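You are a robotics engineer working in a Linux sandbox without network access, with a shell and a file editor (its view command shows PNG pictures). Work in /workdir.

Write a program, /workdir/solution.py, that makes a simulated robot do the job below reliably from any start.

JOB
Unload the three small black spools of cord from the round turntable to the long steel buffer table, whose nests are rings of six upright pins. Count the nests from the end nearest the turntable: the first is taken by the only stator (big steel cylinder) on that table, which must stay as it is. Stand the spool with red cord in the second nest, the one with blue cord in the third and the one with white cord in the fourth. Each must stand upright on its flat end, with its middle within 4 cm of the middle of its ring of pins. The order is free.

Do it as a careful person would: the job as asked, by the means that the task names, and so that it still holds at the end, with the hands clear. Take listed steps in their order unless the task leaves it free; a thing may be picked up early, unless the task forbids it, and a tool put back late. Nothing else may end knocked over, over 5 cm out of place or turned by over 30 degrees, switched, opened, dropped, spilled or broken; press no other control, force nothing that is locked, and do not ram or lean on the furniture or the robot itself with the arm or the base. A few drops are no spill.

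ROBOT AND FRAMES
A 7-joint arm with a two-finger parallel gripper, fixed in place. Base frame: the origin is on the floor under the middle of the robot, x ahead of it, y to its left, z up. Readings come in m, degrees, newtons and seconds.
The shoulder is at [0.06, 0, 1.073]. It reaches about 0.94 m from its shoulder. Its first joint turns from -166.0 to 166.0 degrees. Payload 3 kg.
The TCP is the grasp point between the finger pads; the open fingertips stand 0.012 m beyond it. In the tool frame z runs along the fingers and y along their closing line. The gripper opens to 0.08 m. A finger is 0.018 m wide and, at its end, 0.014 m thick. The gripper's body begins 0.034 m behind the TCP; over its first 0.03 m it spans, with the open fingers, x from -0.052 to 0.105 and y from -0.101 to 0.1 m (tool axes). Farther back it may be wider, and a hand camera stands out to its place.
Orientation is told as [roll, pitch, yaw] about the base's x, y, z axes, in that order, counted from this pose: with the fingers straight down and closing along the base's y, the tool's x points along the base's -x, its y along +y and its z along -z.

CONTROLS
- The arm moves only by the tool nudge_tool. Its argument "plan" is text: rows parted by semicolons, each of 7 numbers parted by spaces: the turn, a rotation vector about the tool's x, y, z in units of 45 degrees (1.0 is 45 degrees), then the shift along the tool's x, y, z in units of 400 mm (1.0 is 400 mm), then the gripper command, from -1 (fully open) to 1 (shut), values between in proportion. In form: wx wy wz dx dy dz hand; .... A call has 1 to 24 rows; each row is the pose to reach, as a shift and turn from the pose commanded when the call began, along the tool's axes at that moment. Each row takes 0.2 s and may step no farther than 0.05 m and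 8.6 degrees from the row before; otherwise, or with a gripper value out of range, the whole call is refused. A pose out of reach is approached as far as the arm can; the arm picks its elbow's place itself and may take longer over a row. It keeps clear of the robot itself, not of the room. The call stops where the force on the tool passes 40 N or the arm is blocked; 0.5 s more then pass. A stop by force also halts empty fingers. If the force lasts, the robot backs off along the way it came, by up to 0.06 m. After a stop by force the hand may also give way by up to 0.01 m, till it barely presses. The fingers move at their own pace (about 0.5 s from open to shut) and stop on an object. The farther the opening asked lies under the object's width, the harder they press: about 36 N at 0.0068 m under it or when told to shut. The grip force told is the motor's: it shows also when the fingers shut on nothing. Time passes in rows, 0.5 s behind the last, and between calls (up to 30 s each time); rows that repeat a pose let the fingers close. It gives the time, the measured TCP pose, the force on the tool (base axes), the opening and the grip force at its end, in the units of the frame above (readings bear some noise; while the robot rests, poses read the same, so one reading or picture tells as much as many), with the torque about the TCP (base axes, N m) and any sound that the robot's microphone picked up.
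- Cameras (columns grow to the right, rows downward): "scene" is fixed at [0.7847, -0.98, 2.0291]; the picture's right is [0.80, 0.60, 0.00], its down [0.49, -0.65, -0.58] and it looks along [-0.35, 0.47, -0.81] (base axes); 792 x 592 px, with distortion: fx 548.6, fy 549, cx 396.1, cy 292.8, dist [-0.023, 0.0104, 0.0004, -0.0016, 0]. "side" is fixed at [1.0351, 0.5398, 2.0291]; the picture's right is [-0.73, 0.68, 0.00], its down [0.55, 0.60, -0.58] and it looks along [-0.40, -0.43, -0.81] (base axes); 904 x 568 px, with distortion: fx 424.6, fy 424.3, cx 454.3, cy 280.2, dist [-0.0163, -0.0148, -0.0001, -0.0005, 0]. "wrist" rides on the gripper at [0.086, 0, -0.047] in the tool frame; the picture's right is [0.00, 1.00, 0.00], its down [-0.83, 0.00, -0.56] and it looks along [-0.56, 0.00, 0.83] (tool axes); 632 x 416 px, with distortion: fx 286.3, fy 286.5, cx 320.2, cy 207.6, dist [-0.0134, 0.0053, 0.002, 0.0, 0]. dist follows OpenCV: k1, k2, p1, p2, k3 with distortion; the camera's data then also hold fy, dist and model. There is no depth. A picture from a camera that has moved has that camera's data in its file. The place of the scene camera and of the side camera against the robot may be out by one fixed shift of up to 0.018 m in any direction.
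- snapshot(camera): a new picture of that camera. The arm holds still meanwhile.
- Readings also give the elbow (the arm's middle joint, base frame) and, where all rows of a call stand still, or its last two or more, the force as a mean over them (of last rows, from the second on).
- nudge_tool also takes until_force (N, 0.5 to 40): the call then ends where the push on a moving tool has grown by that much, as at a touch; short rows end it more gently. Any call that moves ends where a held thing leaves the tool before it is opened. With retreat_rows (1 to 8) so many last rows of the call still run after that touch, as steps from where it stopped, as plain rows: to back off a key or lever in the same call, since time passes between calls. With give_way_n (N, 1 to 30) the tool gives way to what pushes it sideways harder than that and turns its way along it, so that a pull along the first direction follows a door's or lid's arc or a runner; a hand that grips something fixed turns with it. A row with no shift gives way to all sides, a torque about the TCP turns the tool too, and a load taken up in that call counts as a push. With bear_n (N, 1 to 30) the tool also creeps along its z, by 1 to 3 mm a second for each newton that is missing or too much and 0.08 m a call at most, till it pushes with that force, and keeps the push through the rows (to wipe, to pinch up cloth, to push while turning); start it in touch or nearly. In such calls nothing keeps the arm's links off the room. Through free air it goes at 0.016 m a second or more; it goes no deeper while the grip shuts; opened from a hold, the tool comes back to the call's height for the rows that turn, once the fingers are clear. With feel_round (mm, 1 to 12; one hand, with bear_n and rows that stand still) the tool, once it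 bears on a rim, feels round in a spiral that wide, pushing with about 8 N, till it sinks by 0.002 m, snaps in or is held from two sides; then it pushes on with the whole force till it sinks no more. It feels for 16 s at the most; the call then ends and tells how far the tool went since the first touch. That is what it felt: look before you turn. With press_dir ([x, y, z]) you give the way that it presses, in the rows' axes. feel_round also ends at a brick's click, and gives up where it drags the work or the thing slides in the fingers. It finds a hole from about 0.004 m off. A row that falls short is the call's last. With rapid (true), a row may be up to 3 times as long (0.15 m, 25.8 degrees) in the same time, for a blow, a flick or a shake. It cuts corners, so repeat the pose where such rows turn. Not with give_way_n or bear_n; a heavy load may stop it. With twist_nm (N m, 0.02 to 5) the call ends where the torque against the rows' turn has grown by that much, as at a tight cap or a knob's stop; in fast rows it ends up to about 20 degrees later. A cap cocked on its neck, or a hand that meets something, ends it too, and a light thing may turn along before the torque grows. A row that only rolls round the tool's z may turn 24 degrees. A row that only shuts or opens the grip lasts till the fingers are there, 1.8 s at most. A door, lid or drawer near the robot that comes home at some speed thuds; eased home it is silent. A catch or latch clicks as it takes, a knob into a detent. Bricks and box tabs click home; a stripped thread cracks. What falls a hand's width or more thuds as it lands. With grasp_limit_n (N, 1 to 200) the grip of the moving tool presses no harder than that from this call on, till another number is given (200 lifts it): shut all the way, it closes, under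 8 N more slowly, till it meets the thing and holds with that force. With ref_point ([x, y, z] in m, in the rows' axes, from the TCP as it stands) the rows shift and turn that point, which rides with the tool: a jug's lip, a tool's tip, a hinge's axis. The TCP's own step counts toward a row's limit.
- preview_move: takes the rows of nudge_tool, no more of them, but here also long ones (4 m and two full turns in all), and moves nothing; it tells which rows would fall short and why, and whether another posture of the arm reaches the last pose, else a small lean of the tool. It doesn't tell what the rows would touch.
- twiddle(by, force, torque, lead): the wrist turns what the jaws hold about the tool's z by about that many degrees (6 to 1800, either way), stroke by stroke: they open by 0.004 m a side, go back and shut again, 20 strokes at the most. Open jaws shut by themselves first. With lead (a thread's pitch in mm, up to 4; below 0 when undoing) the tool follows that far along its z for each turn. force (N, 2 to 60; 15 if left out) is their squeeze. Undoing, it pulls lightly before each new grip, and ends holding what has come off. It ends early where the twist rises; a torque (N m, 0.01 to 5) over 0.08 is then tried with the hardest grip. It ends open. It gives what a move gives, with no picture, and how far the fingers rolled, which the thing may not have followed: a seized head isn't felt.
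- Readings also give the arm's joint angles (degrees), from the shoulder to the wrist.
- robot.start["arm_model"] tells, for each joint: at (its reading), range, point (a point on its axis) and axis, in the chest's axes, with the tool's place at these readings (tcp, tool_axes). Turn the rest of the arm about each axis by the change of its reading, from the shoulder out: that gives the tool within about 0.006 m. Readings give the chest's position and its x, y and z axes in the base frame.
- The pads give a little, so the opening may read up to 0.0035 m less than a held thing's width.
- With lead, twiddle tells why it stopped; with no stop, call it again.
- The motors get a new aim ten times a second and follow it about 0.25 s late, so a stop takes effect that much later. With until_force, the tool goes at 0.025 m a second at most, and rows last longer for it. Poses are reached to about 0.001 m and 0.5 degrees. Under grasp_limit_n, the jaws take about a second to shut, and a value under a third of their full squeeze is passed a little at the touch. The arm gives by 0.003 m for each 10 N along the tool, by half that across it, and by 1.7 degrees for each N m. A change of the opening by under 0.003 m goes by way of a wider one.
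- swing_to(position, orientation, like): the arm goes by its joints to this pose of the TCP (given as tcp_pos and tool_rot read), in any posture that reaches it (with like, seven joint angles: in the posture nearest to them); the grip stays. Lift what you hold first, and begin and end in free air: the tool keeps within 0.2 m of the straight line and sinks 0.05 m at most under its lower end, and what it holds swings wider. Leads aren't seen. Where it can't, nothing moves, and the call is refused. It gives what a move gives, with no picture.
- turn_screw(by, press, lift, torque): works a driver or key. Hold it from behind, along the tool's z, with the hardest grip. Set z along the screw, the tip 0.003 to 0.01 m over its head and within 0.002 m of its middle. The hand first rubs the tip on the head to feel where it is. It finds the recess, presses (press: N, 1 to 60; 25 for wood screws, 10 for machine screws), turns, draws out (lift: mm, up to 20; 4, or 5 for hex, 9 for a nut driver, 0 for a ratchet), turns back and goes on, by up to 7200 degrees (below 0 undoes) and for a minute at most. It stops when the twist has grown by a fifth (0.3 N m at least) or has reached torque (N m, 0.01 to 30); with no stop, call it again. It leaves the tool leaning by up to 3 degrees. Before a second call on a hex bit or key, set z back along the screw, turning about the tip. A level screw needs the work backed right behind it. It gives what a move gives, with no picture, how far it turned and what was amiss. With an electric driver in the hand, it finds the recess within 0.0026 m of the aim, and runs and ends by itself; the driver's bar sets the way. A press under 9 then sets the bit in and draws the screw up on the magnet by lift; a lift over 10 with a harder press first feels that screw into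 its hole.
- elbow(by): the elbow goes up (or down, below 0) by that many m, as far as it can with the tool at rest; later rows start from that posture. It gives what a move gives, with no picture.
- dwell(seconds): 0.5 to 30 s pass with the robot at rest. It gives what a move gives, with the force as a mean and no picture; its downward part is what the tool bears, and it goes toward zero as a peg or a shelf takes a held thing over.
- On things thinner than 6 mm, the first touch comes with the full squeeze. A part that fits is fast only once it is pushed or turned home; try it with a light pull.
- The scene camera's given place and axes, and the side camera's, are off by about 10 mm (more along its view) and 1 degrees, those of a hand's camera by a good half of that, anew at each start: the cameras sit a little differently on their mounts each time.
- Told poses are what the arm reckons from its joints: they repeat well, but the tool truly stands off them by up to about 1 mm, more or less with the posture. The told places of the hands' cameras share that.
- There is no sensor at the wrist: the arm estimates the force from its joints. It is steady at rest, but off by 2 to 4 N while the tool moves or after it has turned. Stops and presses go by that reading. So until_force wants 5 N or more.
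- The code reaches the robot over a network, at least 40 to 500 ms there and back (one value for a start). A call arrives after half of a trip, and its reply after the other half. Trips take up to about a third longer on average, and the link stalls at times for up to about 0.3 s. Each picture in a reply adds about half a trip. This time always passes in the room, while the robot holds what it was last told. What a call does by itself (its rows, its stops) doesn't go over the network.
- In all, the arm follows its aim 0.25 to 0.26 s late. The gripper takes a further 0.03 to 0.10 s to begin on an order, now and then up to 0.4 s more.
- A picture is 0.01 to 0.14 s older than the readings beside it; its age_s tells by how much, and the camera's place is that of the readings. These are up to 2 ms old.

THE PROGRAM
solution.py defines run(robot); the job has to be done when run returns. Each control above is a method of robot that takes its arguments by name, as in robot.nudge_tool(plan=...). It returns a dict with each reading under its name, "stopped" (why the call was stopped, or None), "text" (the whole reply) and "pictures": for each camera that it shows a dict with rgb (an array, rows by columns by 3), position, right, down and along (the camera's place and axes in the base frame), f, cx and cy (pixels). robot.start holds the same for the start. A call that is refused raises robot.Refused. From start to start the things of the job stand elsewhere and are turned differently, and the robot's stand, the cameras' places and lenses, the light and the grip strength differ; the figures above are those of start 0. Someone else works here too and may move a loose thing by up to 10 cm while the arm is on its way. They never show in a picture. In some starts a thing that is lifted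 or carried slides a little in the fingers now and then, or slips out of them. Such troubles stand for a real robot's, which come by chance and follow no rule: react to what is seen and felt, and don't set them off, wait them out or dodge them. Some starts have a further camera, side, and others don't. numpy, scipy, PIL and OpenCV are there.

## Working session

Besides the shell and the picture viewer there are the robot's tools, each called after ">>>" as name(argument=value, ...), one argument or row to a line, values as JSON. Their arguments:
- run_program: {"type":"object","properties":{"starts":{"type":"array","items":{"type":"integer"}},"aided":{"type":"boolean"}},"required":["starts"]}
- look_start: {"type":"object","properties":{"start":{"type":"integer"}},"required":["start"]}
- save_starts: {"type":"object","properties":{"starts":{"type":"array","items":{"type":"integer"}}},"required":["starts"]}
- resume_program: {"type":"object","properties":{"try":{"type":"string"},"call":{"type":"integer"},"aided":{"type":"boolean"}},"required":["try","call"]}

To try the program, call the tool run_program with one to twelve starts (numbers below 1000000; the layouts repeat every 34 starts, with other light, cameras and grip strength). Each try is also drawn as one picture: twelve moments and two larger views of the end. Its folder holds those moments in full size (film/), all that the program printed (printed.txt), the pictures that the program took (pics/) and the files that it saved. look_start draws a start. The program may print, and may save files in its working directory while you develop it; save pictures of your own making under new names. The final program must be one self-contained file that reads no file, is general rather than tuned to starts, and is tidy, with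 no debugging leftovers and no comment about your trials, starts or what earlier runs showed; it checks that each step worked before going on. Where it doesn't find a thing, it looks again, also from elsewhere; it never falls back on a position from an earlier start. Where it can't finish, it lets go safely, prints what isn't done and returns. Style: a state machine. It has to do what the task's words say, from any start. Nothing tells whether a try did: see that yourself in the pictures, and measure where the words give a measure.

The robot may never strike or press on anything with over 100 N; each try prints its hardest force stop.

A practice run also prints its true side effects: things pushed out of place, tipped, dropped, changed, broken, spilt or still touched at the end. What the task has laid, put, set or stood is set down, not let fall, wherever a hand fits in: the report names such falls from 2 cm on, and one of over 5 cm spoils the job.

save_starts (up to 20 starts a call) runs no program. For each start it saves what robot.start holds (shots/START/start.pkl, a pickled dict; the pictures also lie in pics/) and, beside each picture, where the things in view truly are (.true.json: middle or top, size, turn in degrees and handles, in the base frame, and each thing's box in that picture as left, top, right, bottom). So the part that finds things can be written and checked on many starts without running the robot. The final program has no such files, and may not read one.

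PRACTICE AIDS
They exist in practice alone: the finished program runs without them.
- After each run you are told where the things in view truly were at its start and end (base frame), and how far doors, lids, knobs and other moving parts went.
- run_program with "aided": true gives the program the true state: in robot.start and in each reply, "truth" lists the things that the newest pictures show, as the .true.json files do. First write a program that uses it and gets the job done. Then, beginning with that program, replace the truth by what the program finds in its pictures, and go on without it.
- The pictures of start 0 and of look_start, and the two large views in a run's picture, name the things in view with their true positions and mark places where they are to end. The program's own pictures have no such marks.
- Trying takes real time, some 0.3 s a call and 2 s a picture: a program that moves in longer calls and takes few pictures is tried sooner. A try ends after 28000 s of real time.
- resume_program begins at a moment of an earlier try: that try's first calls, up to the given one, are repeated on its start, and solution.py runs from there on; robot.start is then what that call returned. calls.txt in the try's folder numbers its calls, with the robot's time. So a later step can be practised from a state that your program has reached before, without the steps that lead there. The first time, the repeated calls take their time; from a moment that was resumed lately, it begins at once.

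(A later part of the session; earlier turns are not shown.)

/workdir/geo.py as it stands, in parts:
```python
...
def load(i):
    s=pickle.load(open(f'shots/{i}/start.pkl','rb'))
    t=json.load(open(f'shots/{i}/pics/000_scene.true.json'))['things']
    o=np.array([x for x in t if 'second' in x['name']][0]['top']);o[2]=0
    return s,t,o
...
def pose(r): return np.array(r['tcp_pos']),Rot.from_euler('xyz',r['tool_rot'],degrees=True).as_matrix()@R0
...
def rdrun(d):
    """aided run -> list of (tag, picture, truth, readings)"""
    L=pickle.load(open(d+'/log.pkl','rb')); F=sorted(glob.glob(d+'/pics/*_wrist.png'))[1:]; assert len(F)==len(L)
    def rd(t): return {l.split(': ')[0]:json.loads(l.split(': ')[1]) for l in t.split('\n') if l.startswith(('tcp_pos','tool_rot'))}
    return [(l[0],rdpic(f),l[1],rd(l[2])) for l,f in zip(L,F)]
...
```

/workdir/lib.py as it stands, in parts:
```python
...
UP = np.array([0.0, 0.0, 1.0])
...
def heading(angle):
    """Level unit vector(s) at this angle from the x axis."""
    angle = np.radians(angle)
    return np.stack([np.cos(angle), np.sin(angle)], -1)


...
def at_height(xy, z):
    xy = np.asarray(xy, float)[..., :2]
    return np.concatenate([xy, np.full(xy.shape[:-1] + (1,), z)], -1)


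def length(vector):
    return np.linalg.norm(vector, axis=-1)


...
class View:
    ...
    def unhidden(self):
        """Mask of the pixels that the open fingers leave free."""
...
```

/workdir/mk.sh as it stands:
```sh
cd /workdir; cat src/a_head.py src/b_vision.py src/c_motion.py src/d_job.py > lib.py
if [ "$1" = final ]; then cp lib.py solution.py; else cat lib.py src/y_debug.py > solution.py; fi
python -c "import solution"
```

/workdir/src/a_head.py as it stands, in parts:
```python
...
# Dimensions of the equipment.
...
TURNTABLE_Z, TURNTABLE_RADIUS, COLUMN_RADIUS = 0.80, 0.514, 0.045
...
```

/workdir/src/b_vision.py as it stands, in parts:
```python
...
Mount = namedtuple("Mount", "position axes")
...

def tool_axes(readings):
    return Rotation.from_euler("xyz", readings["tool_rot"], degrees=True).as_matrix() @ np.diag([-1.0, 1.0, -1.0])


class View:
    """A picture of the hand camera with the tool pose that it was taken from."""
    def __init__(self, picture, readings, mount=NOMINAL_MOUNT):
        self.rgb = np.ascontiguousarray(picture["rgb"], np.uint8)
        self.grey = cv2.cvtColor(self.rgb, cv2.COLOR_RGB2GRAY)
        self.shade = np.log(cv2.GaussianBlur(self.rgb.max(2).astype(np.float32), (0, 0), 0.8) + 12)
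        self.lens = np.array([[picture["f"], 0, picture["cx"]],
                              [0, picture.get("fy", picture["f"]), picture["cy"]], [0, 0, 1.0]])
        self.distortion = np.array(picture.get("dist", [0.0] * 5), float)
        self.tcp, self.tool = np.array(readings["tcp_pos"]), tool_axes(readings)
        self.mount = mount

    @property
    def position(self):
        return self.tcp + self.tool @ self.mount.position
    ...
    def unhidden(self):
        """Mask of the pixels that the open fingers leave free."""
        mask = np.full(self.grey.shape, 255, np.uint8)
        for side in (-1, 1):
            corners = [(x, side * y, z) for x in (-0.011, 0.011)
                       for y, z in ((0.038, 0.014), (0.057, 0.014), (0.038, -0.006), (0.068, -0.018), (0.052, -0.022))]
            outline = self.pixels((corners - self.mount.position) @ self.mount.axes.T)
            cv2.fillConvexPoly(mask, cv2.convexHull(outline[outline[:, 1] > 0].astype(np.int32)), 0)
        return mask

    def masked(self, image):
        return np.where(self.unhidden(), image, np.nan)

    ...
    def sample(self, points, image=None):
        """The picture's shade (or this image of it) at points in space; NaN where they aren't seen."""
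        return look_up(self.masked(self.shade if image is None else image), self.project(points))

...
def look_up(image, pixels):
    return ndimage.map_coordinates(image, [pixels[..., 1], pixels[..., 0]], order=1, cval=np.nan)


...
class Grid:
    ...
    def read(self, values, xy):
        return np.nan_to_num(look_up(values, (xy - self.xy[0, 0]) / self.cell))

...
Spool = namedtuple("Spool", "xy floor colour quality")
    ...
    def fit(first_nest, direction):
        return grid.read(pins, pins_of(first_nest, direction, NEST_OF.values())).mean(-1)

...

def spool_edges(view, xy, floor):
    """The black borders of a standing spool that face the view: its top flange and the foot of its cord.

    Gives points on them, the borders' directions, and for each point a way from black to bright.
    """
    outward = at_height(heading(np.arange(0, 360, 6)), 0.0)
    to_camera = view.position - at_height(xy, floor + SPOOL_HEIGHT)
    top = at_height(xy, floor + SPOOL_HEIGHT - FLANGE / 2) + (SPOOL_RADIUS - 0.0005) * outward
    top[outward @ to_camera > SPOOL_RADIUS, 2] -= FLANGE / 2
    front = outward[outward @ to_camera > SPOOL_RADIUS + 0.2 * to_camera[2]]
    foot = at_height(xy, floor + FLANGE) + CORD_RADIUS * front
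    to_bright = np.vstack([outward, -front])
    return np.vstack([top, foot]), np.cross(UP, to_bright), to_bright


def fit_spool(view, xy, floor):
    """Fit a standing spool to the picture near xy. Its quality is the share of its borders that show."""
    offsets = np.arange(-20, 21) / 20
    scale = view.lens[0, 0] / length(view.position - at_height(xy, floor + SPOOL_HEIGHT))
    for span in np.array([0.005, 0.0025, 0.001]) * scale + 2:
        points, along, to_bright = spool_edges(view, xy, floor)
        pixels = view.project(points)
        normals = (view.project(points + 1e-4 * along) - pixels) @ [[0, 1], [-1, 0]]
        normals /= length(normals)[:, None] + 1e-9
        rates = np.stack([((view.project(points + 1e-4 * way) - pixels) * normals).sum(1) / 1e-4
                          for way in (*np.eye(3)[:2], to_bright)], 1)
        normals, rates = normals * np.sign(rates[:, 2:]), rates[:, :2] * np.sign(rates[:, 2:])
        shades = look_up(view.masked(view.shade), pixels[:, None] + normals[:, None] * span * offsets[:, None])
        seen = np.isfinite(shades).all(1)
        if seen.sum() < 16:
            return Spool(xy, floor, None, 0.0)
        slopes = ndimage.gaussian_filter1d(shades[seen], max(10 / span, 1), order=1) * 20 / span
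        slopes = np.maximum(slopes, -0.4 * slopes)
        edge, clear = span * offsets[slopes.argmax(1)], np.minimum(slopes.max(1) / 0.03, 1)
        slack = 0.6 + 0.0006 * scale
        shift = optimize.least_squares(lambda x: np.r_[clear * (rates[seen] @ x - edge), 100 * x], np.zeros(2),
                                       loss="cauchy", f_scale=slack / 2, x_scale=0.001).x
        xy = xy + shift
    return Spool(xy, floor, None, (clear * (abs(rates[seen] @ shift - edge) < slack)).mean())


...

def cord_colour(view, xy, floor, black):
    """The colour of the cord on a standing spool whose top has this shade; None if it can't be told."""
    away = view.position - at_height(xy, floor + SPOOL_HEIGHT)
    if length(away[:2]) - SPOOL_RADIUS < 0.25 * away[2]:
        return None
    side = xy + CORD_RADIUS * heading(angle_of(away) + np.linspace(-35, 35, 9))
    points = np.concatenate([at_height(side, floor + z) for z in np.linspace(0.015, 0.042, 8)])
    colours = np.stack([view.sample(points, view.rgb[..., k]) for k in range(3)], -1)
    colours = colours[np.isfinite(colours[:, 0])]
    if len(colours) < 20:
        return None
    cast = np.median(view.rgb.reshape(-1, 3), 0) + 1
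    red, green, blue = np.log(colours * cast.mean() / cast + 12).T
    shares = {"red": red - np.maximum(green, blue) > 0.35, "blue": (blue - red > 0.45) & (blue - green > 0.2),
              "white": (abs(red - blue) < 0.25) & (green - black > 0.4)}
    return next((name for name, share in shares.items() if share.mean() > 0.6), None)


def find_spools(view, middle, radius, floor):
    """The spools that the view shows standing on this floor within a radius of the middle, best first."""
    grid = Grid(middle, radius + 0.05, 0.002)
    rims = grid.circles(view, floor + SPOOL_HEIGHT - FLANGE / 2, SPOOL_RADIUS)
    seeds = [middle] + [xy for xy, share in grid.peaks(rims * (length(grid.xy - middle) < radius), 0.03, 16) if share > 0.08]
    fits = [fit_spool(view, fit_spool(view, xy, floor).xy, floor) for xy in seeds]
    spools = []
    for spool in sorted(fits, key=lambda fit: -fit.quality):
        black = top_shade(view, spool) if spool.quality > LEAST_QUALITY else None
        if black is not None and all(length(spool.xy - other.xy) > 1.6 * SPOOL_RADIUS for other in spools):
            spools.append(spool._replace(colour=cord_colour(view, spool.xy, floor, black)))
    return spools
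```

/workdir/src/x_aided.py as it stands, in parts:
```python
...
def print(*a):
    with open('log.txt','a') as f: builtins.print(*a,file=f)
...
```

View /workdir/v/ov.png

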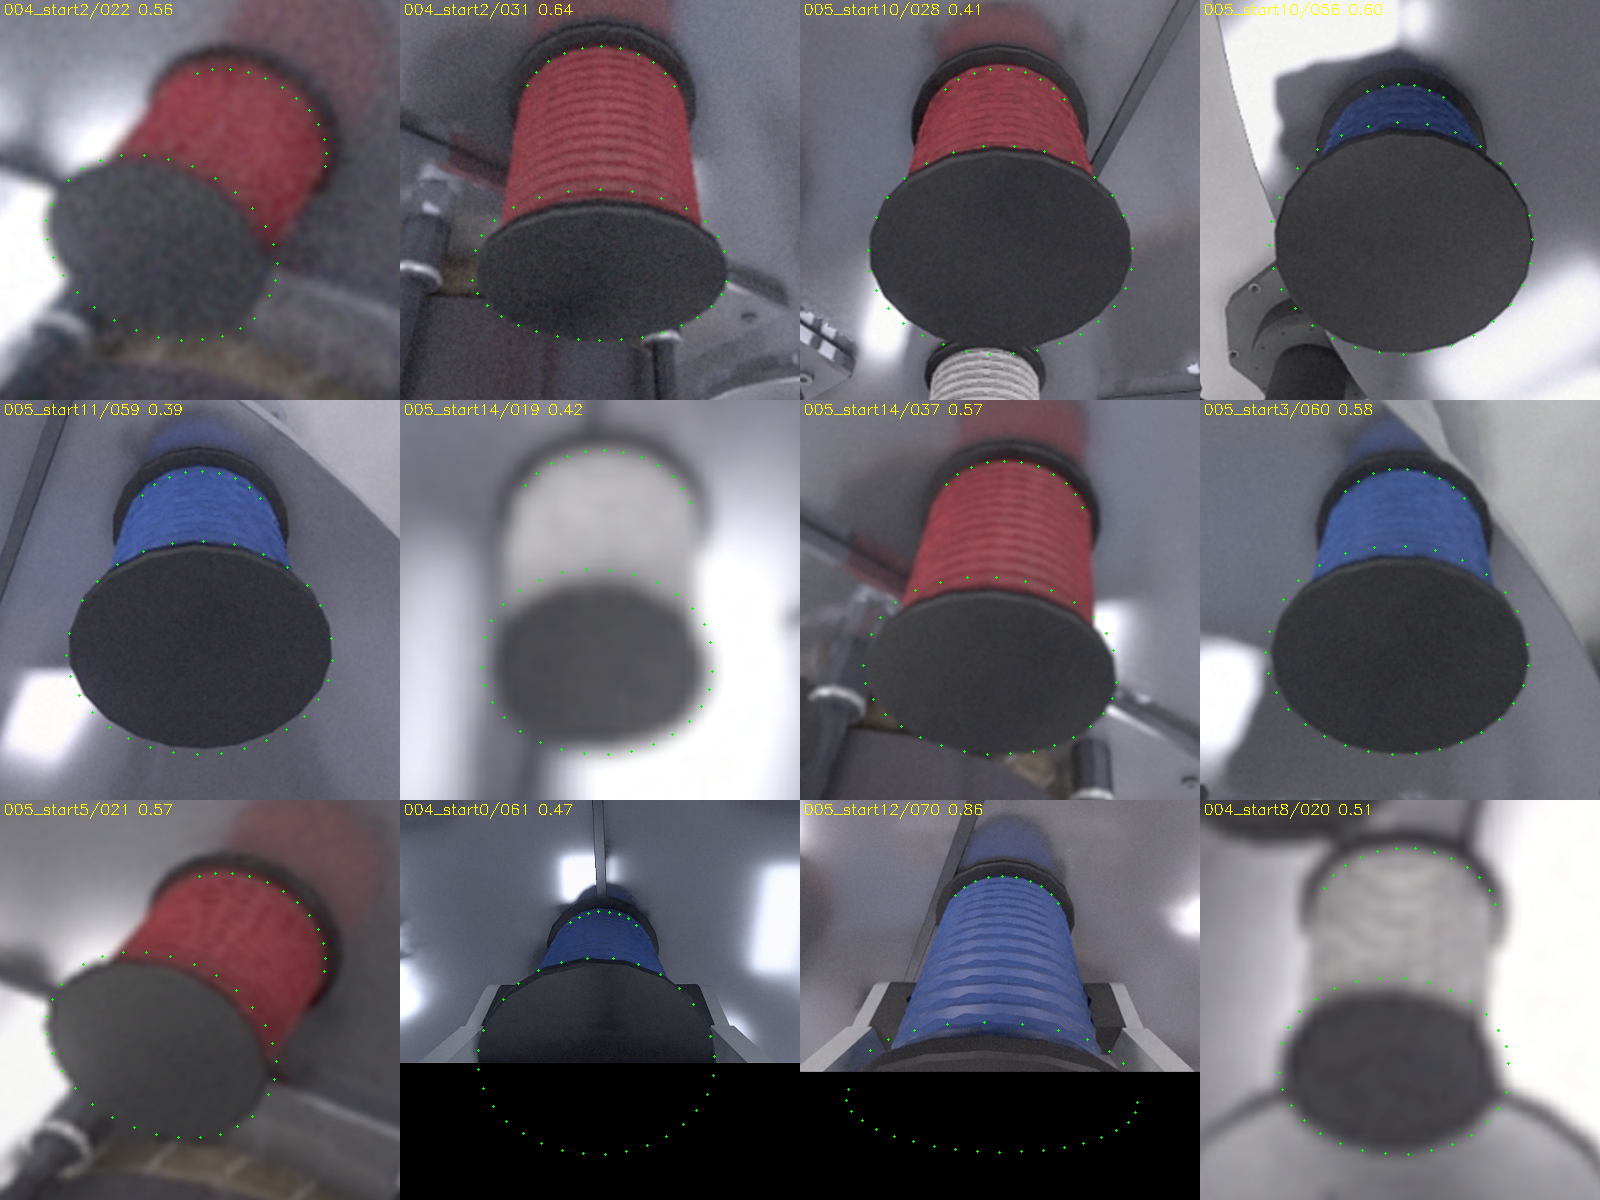

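```bash
cd /workdir && ls runs/006_start0/pics/*wrist.png | tr '\n' ' ' | sed 's/runs.006_start0.pics.//g'; ls runs/006_start10/pics/*wrist.png | head -30 | tr '\n' ' ' | sed 's/runs.006_start10.pics.//g';  sed -n 70,80p runs/006_start0/calls.txt | cut -c1-100; cat runs/006_start0/pics/$(ls runs/006_start0/pics | grep wrist.json | sed -n 5p)
```

```text
000_wrist.png 003_wrist.png 006_wrist.png 008_wrist.png 011_wrist.png 013_wrist.png 016_wrist.png 018_wrist.png 021_wrist.png 025_wrist.png 027_wrist.png 029_wrist.png 048_wrist.png 052_wrist.png 057_wrist.png 060_wrist.png 062_wrist.png 081_wrist.png 084_wrist.png 091_wrist.png 093_wrist.png 095_wrist.png 100_wrist.png 102_wrist.png 105_wrist.png 111_wrist.png 113_wrist.png 115_wrist.png 120_wrist.png 123_wrist.png 125_wrist.png 131_wrist.png 133_wrist.png 135_wrist.png 152_wrist.png 155_wrist.png 159_wrist.png 161_wrist.png 163_wrist.png 000_wrist.png 003_wrist.png 006_wrist.png 008_wrist.png 010_wrist.png 013_wrist.png 015_wrist.png 017_wrist.png 020_wrist.png 024_wrist.png 026_wrist.png 028_wrist.png 047_wrist.png 051_wrist.png 058_wrist.png 060_wrist.png 062_wrist.png 081_wrist.png 084_wrist.png 091_wrist.png 093_wrist.png 095_wrist.png 100_wrist.png 104_wrist.png 106_wrist.png 111_wrist.png 113_wrist.png 115_wrist.png 120_wrist.png 124_wrist.png 70 153.9 s snapshot
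71 155.8 s nudge_tool
72 156.1 s snapshot
73 157.7 s nudge_tool
74 158.0 s snapshot
75 160.0 s nudge_tool
76 164.0 s nudge_tool
77 168.1 s swing_to
78 168.4 s snapshot
79 172.4 s swing_to
80 172.7 s snapshot
{"position": [0.3031, -0.1373, 1.507], "right": [0.1716, 0.9852, -0.0046], "down": [0.8141, -0.1392, 0.5638], "along": [0.5548, -0.1004, -0.8259], "f": 286.3, "cx": 320.2, "cy": 207.6, "fy": 286.5, "dist": [-0.0134, 0.0053, 0.002, 0.0, 0], "model": "radial", "age_s": 0.064}
```

```bash
cd /workdir && python - <<'E'
import geo,glob,numpy as np,cv2
ims=[];rows=[]
for d in sorted(glob.glob('runs/00[45]*')):
    for tag,p,tr,r in geo.rdrun(d):
        if tag.startswith('held'):
            tcp,R=geo.pose(r); s=min([x for x in tr if 'spool' in x['name']],key=lambda x:np.linalg.norm(np.array(x['centre'])-tcp))
            rows.append((round(-r['tool_rot'][1]),s['tilt'],(np.array(s['centre'])-tcp)@R,p))
sel=sorted(rows,key=lambda r:-r[1])[:2]+sorted([r for r in rows if r[0]==0],key=lambda r:-r[2][2])[:1]
for l in (-45,-30,-20,-10,0,10,20): sel+=[r for r in rows if r[0]==l and r[1]<2][:1]
for r in sel:
    im=(255*(r[3]['rgb'][...,::-1]/255.)**.7).astype(np.uint8); im=cv2.resize(im,(480,330)); cv2.putText(im,'lean %d tilt %d'%r[:2],(3,14),0,.5,(0,255,255)); ims.append(im)
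for f in ('runs/006_start10/pics/095_wrist.png','runs/006_start0/pics/095_wrist.png'): ims.append(cv2.resize(cv2.imread(f),(480,330)))
cv2.imwrite('v/ov.png',np.vstack([np.hstack(ims[k:k+4]) for k in (0,4,8)]))
E
```

```text
(no output)
```

View /workdir/v/ov.png

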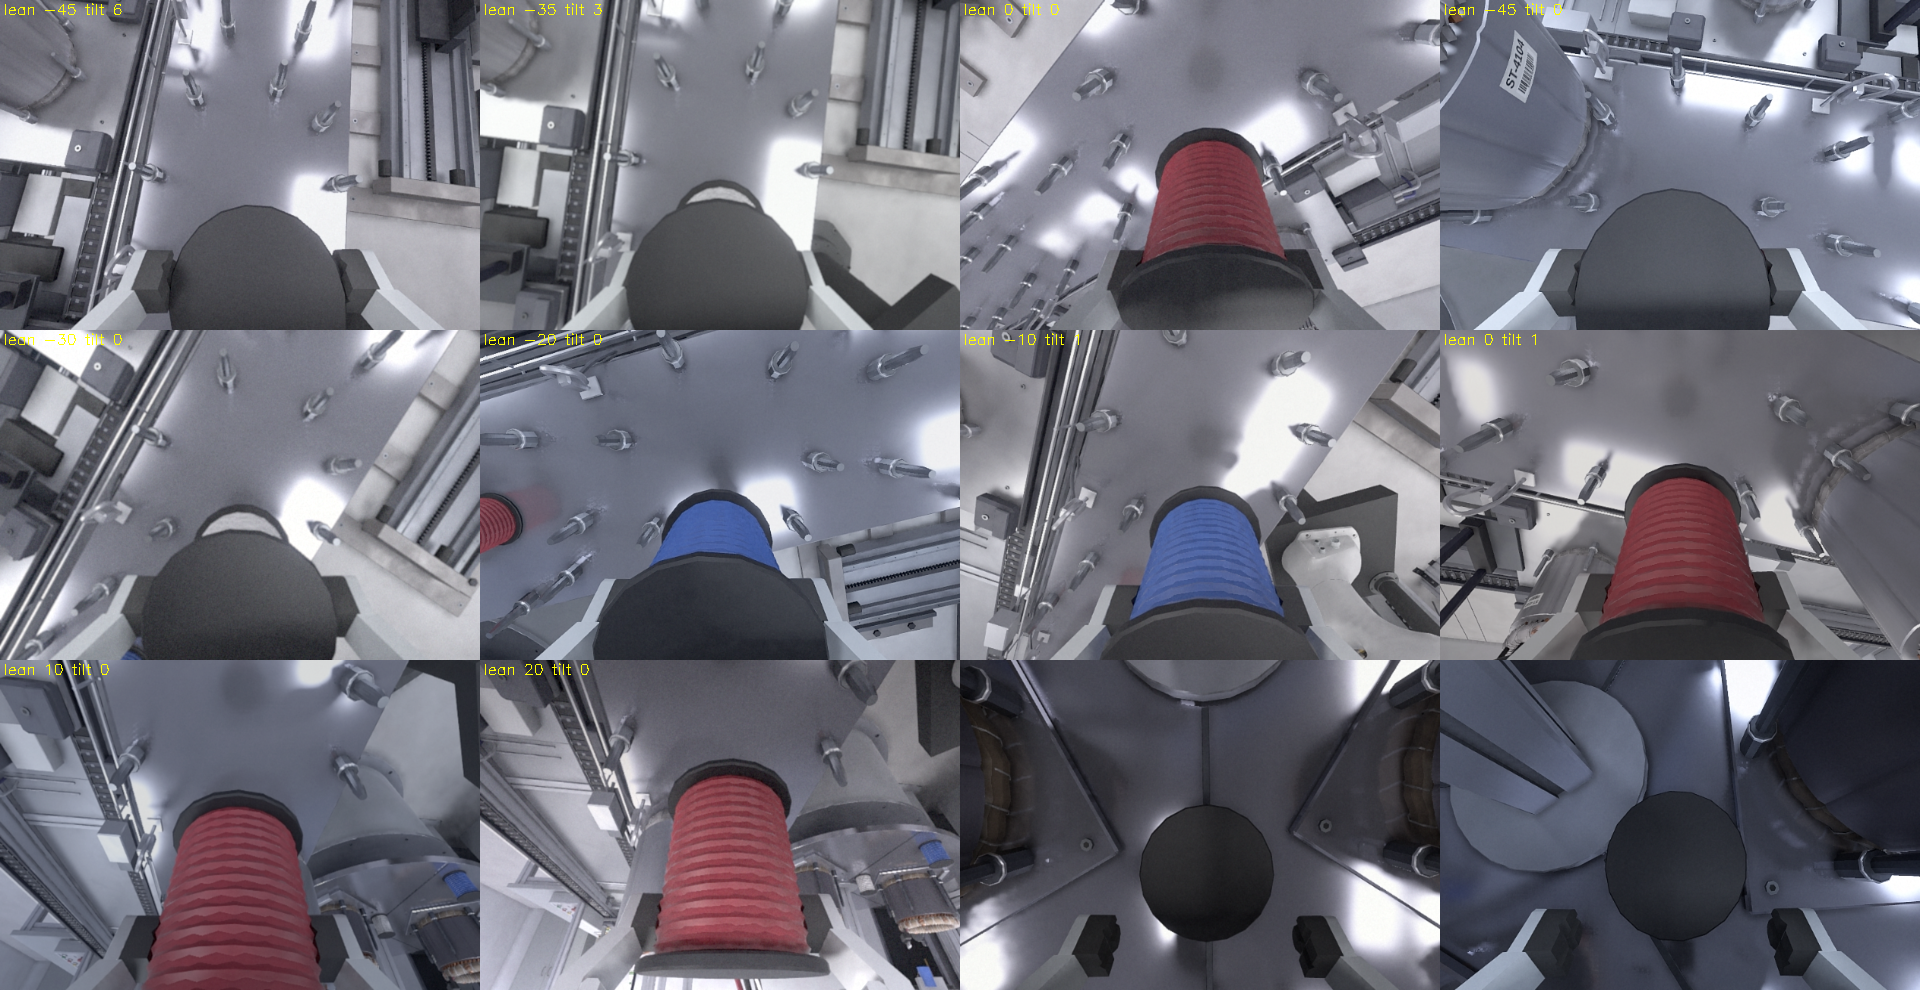

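```bash
cd /workdir && python - <<'E'
s=open('src/b_vision.py').read()
i,j=s.index("def spool_edges("),s.index("def cord_colour(")
s=s[:i]+'''def spool_edges(camera):
    """The black borders of a spool that face a camera: its top flange and the foot of its cord.

    Gives points on them and for each the way from black to bright, all in the spool's own frame.
    """
    outward = at_height(heading(np.arange(0, 360, 6)), 0.0)
    top = (SPOOL_RADIUS - 0.0005) * outward + (SPOOL_HEIGHT - FLANGE / 2) * UP
    top[outward @ camera > SPOOL_RADIUS, 2] -= FLANGE / 2
    front = outward[outward @ camera > SPOOL_RADIUS + 0.2 * (camera[2] - SPOOL_HEIGHT)]
    return np.vstack([top, CORD_RADIUS * front + FLANGE * UP]), np.vstack([outward, -front])


def fit_edges(view, placement, guess):
    """Adjust a few lengths, which placement turns into a spool's foot and axes, to the picture.

    Gives the lengths and, as the quality, the share of the spool's borders that show.
    """
    def project(points, lengths):
        foot, axes = placement(lengths)
        return view.project(foot + points @ axes.T)

    shade, offsets = view.masked(view.shade), np.arange(-20, 21) / 20
    for play in (0.005, 0.005, 0.0025, 0.0025, 0.001):
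        foot, axes = placement(guess)
        camera = (view.position - foot) @ axes
        scale = view.lens[0, 0] / length(camera - SPOOL_HEIGHT * UP)
        span, slack = 2 + play * scale, 0.6 + 0.0006 * scale
        points, to_bright = spool_edges(camera)
        pixels = project(points, guess)
        normals = (project(points + 1e-4 * np.cross(UP, to_bright), guess) - pixels) @ [[0, 1], [-1, 0]]
        normals *= np.sign(((project(points + 1e-4 * to_bright, guess) - pixels) * normals).sum(1))[:, None]
        normals /= length(normals)[:, None] + 1e-9
        shades = look_up(shade, pixels[:, None] + normals[:, None] * span * offsets[:, None])
        seen = np.isfinite(shades).all(1)
        if seen.sum() < 16:
            return guess, 0.0
        slopes = ndimage.gaussian_filter1d(shades[seen], max(10 / span, 1), order=1) * 20 / span
        slopes = np.maximum(slopes, -0.4 * slopes)
        edge, clear = span * offsets[slopes.argmax(1)], np.minimum(slopes.max(1) / 0.03, 1)
        rates = np.stack([((project(points, guess + 1e-4 * way) - pixels) * normals).sum(1)[seen] / 1e-4
                          for way in np.eye(len(guess))], 1)
        change = optimize.least_squares(lambda x: np.r_[clear * (rates @ x - edge), 100 * x], 0 * guess,
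                                        loss="cauchy", f_scale=slack / 2, x_scale=0.001).x
        guess = guess + change
    return guess, (clear * (abs(rates @ change - edge) < slack)).mean()


def fit_spool(view, xy, floor):
    """The standing spool near xy that fits the picture best."""
    xy, quality = fit_edges(view, lambda trial: (at_height(trial, floor), np.eye(3)), xy)
    return Spool(xy, floor, None, quality)


def held_tilt(view, lean):
    """By how much the spool in a hand of this lean is tilted, about the line between the fingers."""
    def placement(lengths):
        axes = Rotation.from_rotvec(lengths[3] / SPOOL_HEIGHT * view.tool[:, 1]).as_matrix()
        return view.tcp + axes @ lengths[:3], axes

    # A spool that slides down onto its flange swings towards the line of the fingers.
    fits = [fit_edges(view, placement, np.array([0, 0, depth - SPOOL_HEIGHT, np.radians(tilt) * SPOOL_HEIGHT]))
            for tilt in np.linspace(0, -lean, 1 + round(abs(lean) / 7)) for depth in (0.021, 0.014, 0.007)]
    lengths, _ = max(fits, key=lambda fit: fit[1] - 0.2 * abs(fit[0][3]) / SPOOL_HEIGHT)
    return np.degrees(lengths[3] / SPOOL_HEIGHT)


def top_shade(view, spool):
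    """The shade of a spool's top if that is smooth and dark, else None."""
    disc = (heading(np.arange(0, 360, 12))[:, None] * [[0.008], [0.016], [0.025]]).reshape(-1, 2)
    top = view.sample(at_height(spool.xy + disc, spool.floor + SPOOL_HEIGHT))
    top, disc = top[np.isfinite(top)], at_height(disc[np.isfinite(top)], 1.0)
    if len(top) < 30 or np.median(top) > np.percentile(view.shade, 70):
        return None
    roughness = np.std(top - disc @ np.linalg.lstsq(disc, top, rcond=None)[0])
    return np.median(top) if roughness < 0.15 else None


'''+s[j:]
s=s.replace("fit_spool(view, fit_spool(view, xy, floor).xy, floor)","fit_spool(view, xy, floor)")
s=s.replace('''        self.mount = mount

    @property
    def position''','''        self.gap, self.mount = readings["finger_gap"], mount

    @property
    def position''').replace('''that the open fingers leave free''','that the fingers leave free').replace('''[(x, side * y, z) for x in (-0.011, 0.011)
                       for y, z in ((0.038, 0.014), (0.057, 0.014), (0.038, -0.006), (0.068, -0.018), (0.052, -0.022))]''','''[(x, side * (self.gap / 2 + y), z) for x in (-0.011, 0.011) for y, z in FINGER_OUTLINE]''')
s=s.replace('''

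def tool_axes''','''# A finger with a small margin: outwards from its pad's face, and along the tool's z.
FINGER_OUTLINE = ((-0.002, 0.014), (0.017, 0.014), (-0.002, -0.006), (0.028, -0.018), (0.012, -0.022))


def tool_axes''',1)
open('src/b_vision.py','w').write(s)
g=open('geo.py').read().replace("('tcp_pos','tool_rot')","('tcp_pos','tool_rot','finger_gap')"); open('geo.py','w').write(g)
E
grep -n -B4 -A3 "^FINGER_OUTLINE" src/b_vision.py; sh mk.sh; cat > theld.py <<'E'
import lib,geo,glob,sys,pickle,time
from lib import *
fe=lib.fit_edges; Q=[]
def f2(*a):
    r=fe(*a); Q.append(r); return r
lib.fit_edges=f2; R=[]
for d in sorted(glob.glob(sys.argv[1])):
    m=Mount(*pickle.load(open(d+'/mount.pkl','rb')))
    for tag,p,tr,r in geo.rdrun(d):
        if tag.startswith(('held','shut','check_hold')):
            v=View(p,r,m); s=min([x for x in tr if 'spool' in x['name']],key=lambda x:length(np.array(x['centre'])-v.tcp)) if tr else {'tilt':-1}
            Q.clear(); t=held_tilt(v,-r['tool_rot'][1]); b=[q for q in Q if abs(np.degrees(q[0][3]/.078)-t)<1e-6][0]
            o=max([q[1] for q in Q if abs(np.degrees(q[0][3]/.078)-t)>8],default=0)
            R.append((round(-r['tool_rot'][1]),s['tilt'],round(t,1),round(b[1],2),round(o,2),round((b[0][2]+.078)*1000),p['file'][5:-10]))
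R.sort()
for l in sorted({r[0] for r in R}):
    a=np.array([r[1:6] for r in R if r[0]==l],float); print(l,len(a),'tilt %.1f..%.1f'%(a[:,1].min(),a[:,1].max()),'q min %.2f'%a[:,2].min(),'margin %.2f'%(a[:,2]-a[:,3]).min())
for r in R:
    if abs(r[2])>4 or r[1]>2: print(*r)
E
time python theld.py 'runs/00[45]*'
```

```text
7-# Where an open finger's black pad borders on its grey body: two lines, in the tool frame.
8-PAD_BORDER = np.array([[[0.0088, 0.0497, 0.0108], [0.0088, 0.0497, -0.0043]],
9-                       [[0.0088, 0.0484, -0.0047], [-0.0088, 0.0486, -0.0044]]])
10-# A finger with a small margin: outwards from its pad's face, and along the tool's z.
11:FINGER_OUTLINE = ((-0.002, 0.014), (0.017, 0.014), (-0.002, -0.006), (0.028, -0.018), (0.012, -0.022))
12-
13-
14-def tool_axes(readings):
-45 10 tilt -8.5..3.8 q min 1.00 margin 0.00
-40 2 tilt -3.5..1.3 q min 1.00 margin 0.00
-35 2 tilt -1.8..3.2 q min 0.94 margin 0.17
-30 10 tilt -0.5..7.9 q min 0.54 margin 0.06
-20 20 tilt -1.0..0.1 q min 1.00 margin 0.12
-10 8 tilt -4.1..-2.0 q min 1.00 margin 0.18
0 44 tilt -20.0..-4.0 q min 0.92 margin -0.03
10 6 tilt -9.6..-4.9 q min 0.94 margin 0.12
20 6 tilt -16.0..3.9 q min 0.93 margin -0.02
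-45 0 -8.5 1.0 0.95 12 004_start0/pics/087
-45 6 3.8 1.0 1.0 0 004_start4/pics/096
-35 3 3.2 0.94 0.69 13 005_start3/pics/102
-30 1 7.9 0.54 0.37 30 005_start5/pics/098
-10 0 -4.1 1.0 0.78 34 005_start6/pics/074
-10 1 -4.1 1.0 0 31 005_start10/pics/069
0 0 -20.0 1.0 0.96 48 005_start9/pics/061
0 0 -14.9 0.95 0.52 40 005_start9/pics/034
0 0 -9.6 0.96 0.68 36 005_start9/pics/070
0 0 -9.5 0.96 0.48 36 005_start17/pics/076
0 0 -8.6 0.96 0.99 34 005_start12/pics/043
0 0 -8.6 1.0 0.82 35 005_start17/pics/085
0 0 -8.0 0.96 0.91 33 005_start10/pics/032
0 0 -7.9 1.0 0.41 35 005_start9/pics/042
0 0 -7.6 1.0 0.5 35 005_start12/pics/070
0 0 -7.6 1.0 0.9 35 005_start3/pics/034
0 0 -7.4 0.96 0.62 33 005_start11/pics/062
0 0 -7.4 0.96 0.95 32 004_start4/pics/068
0 0 -7.4 1.0 0.78 33 005_start11/pics/072
0 0 -7.4 1.0 1.0 34 005_start12/pics/033
0 0 -7.3 1.0 0.41 33 005_start16/pics/045
0 0 -7.3 1.0 0.67 32 005_start11/pics/033
0 0 -7.3 1.0 1.0 32 004_start4/pics/033
0 0 -7.2 1.0 0.87 31 004_start4/pics/059
0 0 -7.1 1.0 0.34 34 005_start12/pics/080
0 0 -7.1 1.0 0.49 33 005_start16/pics/064
0 0 -6.9 1.0 0.83 33 005_start16/pics/035
0 0 -6.9 1.0 0.9 32 005_start10/pics/041
0 0 -6.8 1.0 0 34 005_start6/pics/044
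0 0 -6.7 1.0 0.63 31 005_start11/pics/043
0 0 -6.7 1.0 0.91 32 005_start3/pics/063
0 0 -6.6 1.0 0.49 31 004_start2/pics/070
0 0 -6.6 1.0 0.5 32 004_start1/pics/034
0 0 -6.6 1.0 0.95 34 005_start14/pics/076
0 0 -6.4 1.0 0.63 31 004_start1/pics/070
0 0 -6.3 0.96 0 33 005_start14/pics/085
0 0 -6.3 1.0 0 33 005_start6/pics/035
0 0 -6.0 0.96 0 32 005_start15/pics/062
0 0 -6.0 1.0 0.51 31 004_start2/pics/079
0 0 -5.7 1.0 0 31 004_start13/pics/060
0 0 -5.6 1.0 0.88 30 004_start1/pics/079
0 0 -5.0 1.0 0 33 005_start7/pics/061
0 0 -4.7 0.96 0 32 005_start7/pics/071
0 0 -4.6 0.93 0 17 004_start4/pics/041
0 0 -4.5 0.92 0.86 29 004_start13/pics/069
0 0 -4.5 1.0 0.94 31 005_start15/pics/071
0 0 -4.2 1.0 0.77 17 005_start3/pics/044
0 1 -6.8 0.93 0.91 32 005_start3/pics/073
0 1 -6.3 1.0 0.48 31 004_start1/pics/042
10 0 -9.6 0.94 0.82 35 005_start7/pics/041
10 0 -9.1 0.97 0.77 34 005_start7/pics/034
10 0 -7.6 1.0 0.76 32 005_start17/pics/041
10 0 -6.6 1.0 0.86 31 005_start17/pics/032
10 0 -6.5 1.0 0.58 33 005_start5/pics/034
10 0 -4.9 1.0 0.0 31 005_start5/pics/041
20 0 -16.0 1.0 0.89 32 004_start13/pics/033
20 0 -8.9 1.0 0.97 30 005_start14/pics/049
20 0 -6.3 1.0 0.93 24 004_start2/pics/043
real	0m21.765s
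user	0m21.822s
sys	0m0.152s
```

```bash
cd /workdir && cat > ov2.py <<'E'
import lib,geo,glob,sys,pickle
from lib import *
ims=[]
for f in ['005_start9/061','005_start12/043','004_start4/041','005_start7/041']:
    d='runs/'+f.split('/')[0]; m=Mount(*pickle.load(open(d+'/mount.pkl','rb')))
    tag,p,tr,r=[l for l in geo.rdrun(d) if f[-3:]+'_wrist' in l[1]['file']][0]
    v=View(p,r,m); s=min([x for x in tr if 'spool' in x['name']],key=lambda x:length(np.array(x['centre'])-v.tcp))
    foot=np.array(s['centre'])-.039*UP
    im=(255*(v.rgb[...,::-1]/255.)**.6).astype(np.uint8); im[v.unhidden()==0]//=2; im=cv2.resize(im,None,fx=2,fy=2,interpolation=cv2.INTER_CUBIC)
    for q in v.project(foot+spool_edges(v.position-foot)[0]): cv2.circle(im,tuple(np.round(q*2+.5).astype(int)),2,(0,255,0),-1)
    ims.append(cv2.resize(im[im.shape[0]//3:,im.shape[1]//5:-im.shape[1]//5],(800,560))); print(m.position,v.rgb.shape)
cv2.imwrite('v/ov.png',np.vstack([np.hstack(ims[k:k+2]) for k in (0,2)]))
E
python ov2.py
```

```text
[ 0.0886  0.0022 -0.0433] (416, 632, 3)
[ 0.0827  0.0048 -0.0432] (416, 632, 3)
[ 0.0867 -0.0043 -0.044 ] (416, 632, 3)
[ 0.0839  0.0007 -0.0553] (416, 632, 3)
```

View /workdir/v/ov.png

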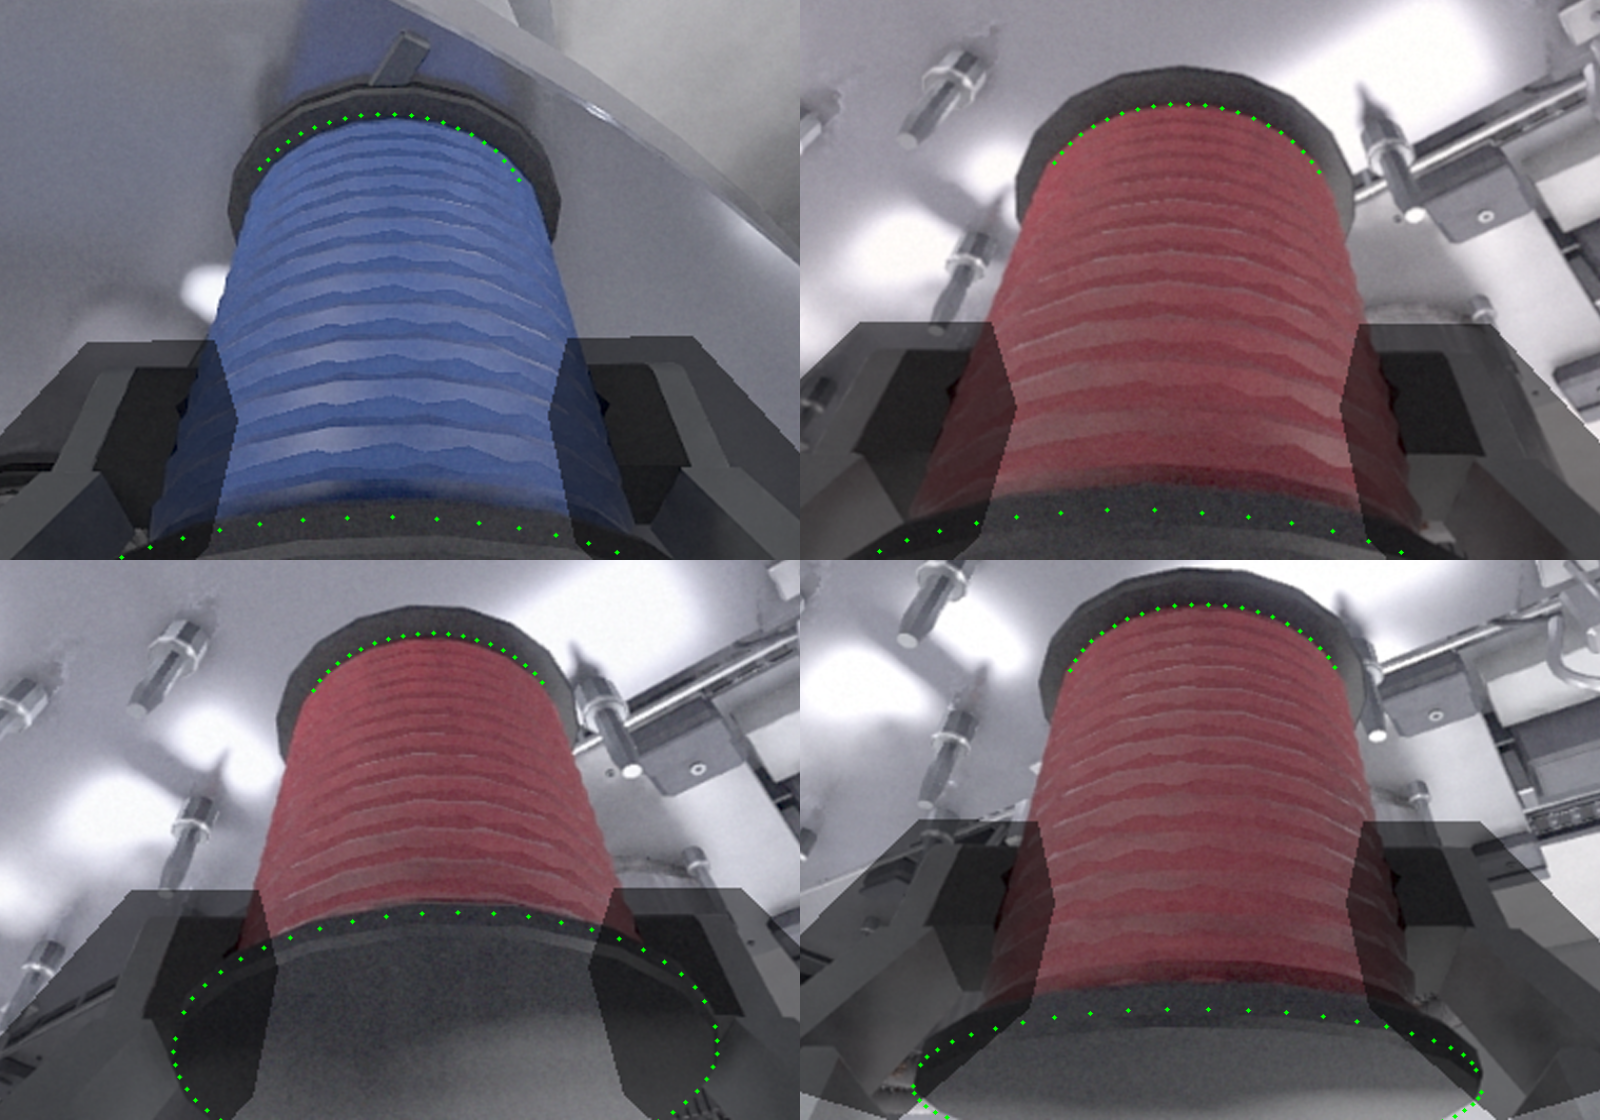

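```bash
cd /workdir && python - <<'E'
s=open('src/b_vision.py').read()
old=s[s.index("    top = (SPOOL_RADIUS - 0.0005) * outward"):s.index("    return np.vstack([top, CORD")]
new='''    beside, above = outward @ camera - SPOOL_RADIUS, camera[2] - SPOOL_HEIGHT + FLANGE
    top = (SPOOL_RADIUS - 0.0005) * outward + (SPOOL_HEIGHT - FLANGE / 2) * UP
    top[beside > 0, 2] -= FLANGE / 2
    underside = beside > 1.2 * above
    top[underside] = CORD_RADIUS * outward[underside] + CORD_TOP * UP
    front = outward[beside > 0.2 * above]
'''
s=s.replace(old,new); open('src/b_vision.py','w').write(s)
s=open('src/a_head.py').read()
s=s.replace("SPOOL_RADIUS, SPOOL_HEIGHT, FLANGE, CORD_RADIUS = 0.035, 0.078, 0.003, 0.0295","SPOOL_RADIUS, SPOOL_HEIGHT, FLANGE, CORD_RADIUS, CORD_TOP = 0.035, 0.078, 0.003, 0.0295, 0.0707"); open('src/a_head.py','w').write(s)
E
sh mk.sh; python theld.py 'runs/00[45]*'
```

```text
-45 10 tilt -8.5..3.8 q min 1.00 margin 0.00
-40 2 tilt -3.5..1.3 q min 1.00 margin 0.00
-35 2 tilt -1.8..3.4 q min 0.94 margin 0.17
-30 10 tilt -0.5..6.7 q min 0.57 margin 0.06
-20 20 tilt -0.9..0.2 q min 1.00 margin 0.10
-10 8 tilt -4.2..-2.0 q min 1.00 margin 0.20
0 44 tilt -10.5..-2.6 q min 0.92 margin -0.02
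10 6 tilt -9.2..2.6 q min 0.91 margin 0.03
20 6 tilt -1.9..1.1 q min 0.94 margin 0.10
-45 0 -8.5 1.0 0.95 12 004_start0/pics/087
-45 6 3.8 1.0 1.0 0 004_start4/pics/096
-35 3 3.4 0.94 0.71 13 005_start3/pics/102
-30 1 6.7 0.57 0.37 37 005_start5/pics/098
-10 0 -4.1 1.0 0.69 29 005_start10/pics/060
-10 1 -4.2 1.0 0.56 31 005_start10/pics/069
0 0 -10.5 0.96 0.42 38 005_start17/pics/085
0 0 -9.0 0.92 0.9 36 005_start9/pics/070
0 0 -8.8 1.0 0.9 36 005_start17/pics/076
0 0 -8.3 1.0 0 38 005_start14/pics/085
0 0 -8.0 1.0 0.77 38 005_start14/pics/076
0 0 -7.6 0.96 0.71 34 005_start10/pics/032
0 0 -7.5 1.0 1.0 35 005_start16/pics/064
0 0 -7.2 1.0 0.9 35 005_start3/pics/034
0 0 -7.0 0.96 0.95 34 005_start9/pics/034
0 0 -6.9 1.0 0.65 33 005_start16/pics/045
0 0 -6.9 1.0 0.79 32 005_start11/pics/033
0 0 -6.8 1.0 0.6 34 005_start16/pics/035
0 0 -6.7 0.93 0.95 32 005_start12/pics/080
0 0 -6.7 1.0 0.74 33 005_start11/pics/072
0 0 -6.6 1.0 0.38 32 004_start1/pics/034
0 0 -6.6 1.0 0.55 32 004_start2/pics/070
0 0 -6.6 1.0 0.9 34 005_start12/pics/033
0 0 -6.5 1.0 0.9 31 004_start4/pics/059
0 0 -6.4 1.0 0.75 31 004_start4/pics/033
0 0 -6.2 0.97 0.97 33 005_start9/pics/061
0 0 -6.1 0.96 0.95 33 005_start12/pics/070
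0 0 -6.1 1.0 0.62 32 004_start1/pics/070
0 0 -5.9 1.0 0.74 33 005_start9/pics/042
0 0 -5.9 1.0 0.86 33 005_start6/pics/035
0 0 -5.8 0.96 0.9 31 005_start11/pics/062
0 0 -5.8 0.97 0.9 32 005_start3/pics/063
0 0 -5.8 1.0 0 31 005_start10/pics/041
0 0 -5.8 1.0 0 33 005_start6/pics/044
0 0 -5.8 1.0 0.74 31 005_start11/pics/043
0 0 -5.7 1.0 0 31 004_start13/pics/060
0 0 -5.6 1.0 0.9 30 004_start4/pics/068
0 0 -5.6 1.0 0.98 30 005_start12/pics/043
0 0 -5.5 1.0 0.99 31 004_start1/pics/079
0 0 -5.3 1.0 0 33 005_start7/pics/071
0 0 -5.2 0.97 0 30 004_start2/pics/079
0 0 -5.0 1.0 0 33 005_start7/pics/061
0 0 -4.7 0.97 0 31 005_start15/pics/062
0 0 -4.6 0.92 0.86 29 004_start13/pics/069
0 0 -4.3 1.0 0.76 17 005_start3/pics/044
0 0 -4.2 0.93 0.95 31 005_start15/pics/071
0 1 -6.2 1.0 0.44 31 004_start1/pics/042
0 1 -5.8 0.93 0.91 32 005_start3/pics/073
10 0 -9.2 0.98 0.88 34 005_start7/pics/041
10 0 -7.6 1.0 0.82 32 005_start17/pics/041
10 0 -6.8 1.0 0.87 33 005_start7/pics/034
10 0 -6.6 1.0 0.91 31 005_start17/pics/032
10 0 -4.8 1.0 0.61 31 005_start5/pics/041
```

```bash
cd /workdir && cat > tgeom2.py <<'E'
import lib,geo,glob,sys,pickle
from lib import *
cols=['red','blue','white']; D=[];H=[]
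for d in sorted(glob.glob('runs/00[45]*')):
    L=geo.rdrun(d); m=Mount(*pickle.load(open(d+'/mount.pkl','rb')))
    for n,(tag,p,tr,r) in enumerate(L):
        kind=tag.split()[0]
        sp=[np.array(x['centre']) for x in tr if 'spool' in x['name']]
        if len(sp)<3 or (d.endswith('005_start11') and n>17): continue
        if kind in('over','placed','held'):
            v=View(p,r,m); mk=v.masked(v.shade) if kind!='held' or sys.argv[1]=='m' else v.shade; v.masked=(lambda im,mk=mk:mk)
            if kind=='held': H.append((v,round(-r['tool_rot'][1])))
            else: D.append((v,sp[cols.index(tag.split()[1])][:2],1. if kind=='placed' else .8))
D=D[::3]
def mk(P):
    rc,zf,rt,zt=P
    def spool_edges(camera):
        outward = at_height(heading(np.arange(0, 360, 6)), 0.0)
        beside, above = outward @ camera - SPOOL_RADIUS, camera[2] - SPOOL_HEIGHT + FLANGE
        top = (SPOOL_RADIUS - 0.0005) * outward + (SPOOL_HEIGHT - FLANGE / 2) * UP
        top[beside > 0, 2] -= FLANGE / 2
        underside = beside*(zt-.003) > (.0345-rt) * above
        top[underside] = rt * outward[underside] + (.078-zt) * UP
        front = outward[beside > 0.2 * above]
        return np.vstack([top, rc * front + zf * UP]), np.vstack([outward, -front])
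    return spool_edges
np.set_printoptions(precision=2)
for P in [(.0295,.003,.0295,.0073),(.0295,.0073,.0295,.0073),(.0285,.0073,.0285,.0073),(.0275,.0073,.0275,.0073),(.028,.006,.028,.006),(.0275,.0085,.0275,.0085),(.0265,.0085,.0265,.0085)]:
    lib.spool_edges=mk(P); R=[]
    for v,xy,fl in D:
        s=lib.fit_spool(v,xy,fl); a=(v.position[:2]-xy); a/=length(a); R.append((s.quality,(s.xy-xy)@a*1000,length(s.xy-xy)*1000))
    T=np.array([(l,lib.held_tilt(v,l)) for v,l in H])
    print(P,np.mean(R,0),' '.join('%d: %.1f/%.1f'%(l,T[T[:,0]==l,1].mean(),T[T[:,0]==l,1].std()) for l in (-45,-30,-20,-10,0,10,20)))
E
python tgeom2.py m > /tmp/p1 & python tgeom2.py n > /tmp/p2; wait; cat /tmp/p1 /tmp/p2
```

```text
(0.0295, 0.003, 0.0295, 0.0073) [0.96 0.53 1.27] -45: 0.7/1.6 -30: 1.3/2.7 -20: -0.4/0.3 -10: -3.3/0.8 0: -6.1/2.6 10: -7.2/1.8 20: -0.2/1.0
(0.0295, 0.0073, 0.0295, 0.0073) [0.97 0.68 1.39] -45: 0.7/1.4 -30: -5.4/11.7 -20: 0.4/0.3 -10: -0.4/0.3 0: 0.2/4.3 10: -2.2/3.7 20: -3.0/1.2
(0.0285, 0.0073, 0.0285, 0.0073) [0.87 0.66 1.37] -45: 1.0/2.0 -30: -1.2/5.2 -20: 1.1/0.4 -10: -0.9/0.6 0: -2.9/3.8 10: -5.4/1.1 20: -2.1/0.7
(0.0275, 0.0073, 0.0275, 0.0073) [0.86 0.65 1.36] -45: 1.0/2.0 -30: 0.2/4.0 -20: 1.9/0.4 -10: -1.4/1.1 0: -5.8/3.4 10: -6.8/1.7 20: 0.0/1.1
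(0.028, 0.006, 0.028, 0.006) [0.86 0.66 1.37] -45: 1.1/2.0 -30: 4.0/4.9 -20: 1.2/0.4 -10: -2.1/1.0 0: -6.6/3.5 10: -7.1/2.0 20: -1.8/2.9
(0.0275, 0.0085, 0.0275, 0.0085) [0.86 0.64 1.36] -45: 0.8/1.7 -30: 3.6/2.1 -20: 2.2/0.4 -10: -0.4/0.8 0: -1.2/1.9 10: -4.8/1.6 20: -2.3/0.9
(0.0265, 0.0085, 0.0265, 0.0085) [0.87 0.64 1.35] -45: 1.1/2.0 -30: 2.3/2.0 -20: 3.0/0.4 -10: -1.2/0.8 0: -5.6/3.1 10: -5.5/2.1 20: -0.6/0.5
(0.0295, 0.003, 0.0295, 0.0073) [0.96 0.53 1.27] -45: -0.5/4.5 -30: -0.4/0.5 -20: -0.3/0.3 -10: -1.0/0.3 0: -3.5/2.7 10: -5.1/2.3 20: -1.3/4.1
(0.0295, 0.0073, 0.0295, 0.0073) [0.97 0.68 1.39] -45: 0.2/4.5 -30: 0.1/0.7 -20: 1.4/1.9 -10: 0.2/0.3 0: 1.1/2.3 10: -2.9/3.1 20: -2.1/2.6
(0.0285, 0.0073, 0.0285, 0.0073) [0.87 0.66 1.37] -45: -0.1/4.0 -30: 0.7/1.1 -20: 1.2/0.2 -10: 1.1/0.4 0: 0.8/2.4 10: -3.8/3.4 20: -2.0/2.6
(0.0275, 0.0073, 0.0275, 0.0073) [0.86 0.65 1.36] -45: 1.8/0.9 -30: 2.4/0.5 -20: 2.1/0.2 -10: 2.0/0.5 0: 0.8/2.9 10: -3.7/3.5 20: 0.3/3.2
(0.028, 0.006, 0.028, 0.006) [0.86 0.66 1.37] -45: 2.8/2.2 -30: 0.9/1.1 -20: 1.4/0.2 -10: 1.0/0.4 0: 1.6/3.2 10: -3.9/2.8 20: -2.0/2.7
(0.0275, 0.0085, 0.0275, 0.0085) [0.86 0.64 1.36] -45: 2.9/2.2 -30: 2.4/0.3 -20: 2.3/0.2 -10: 1.1/2.0 0: 1.5/3.2 10: -2.7/4.0 20: 0.7/3.1
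(0.0265, 0.0085, 0.0265, 0.0085) [0.87 0.64 1.35] -45: 3.0/1.8 -30: 2.3/1.8 -20: 3.1/0.2 -10: 1.9/1.9 0: 1.9/3.3 10: -2.9/4.5 20: -1.0/2.0
```

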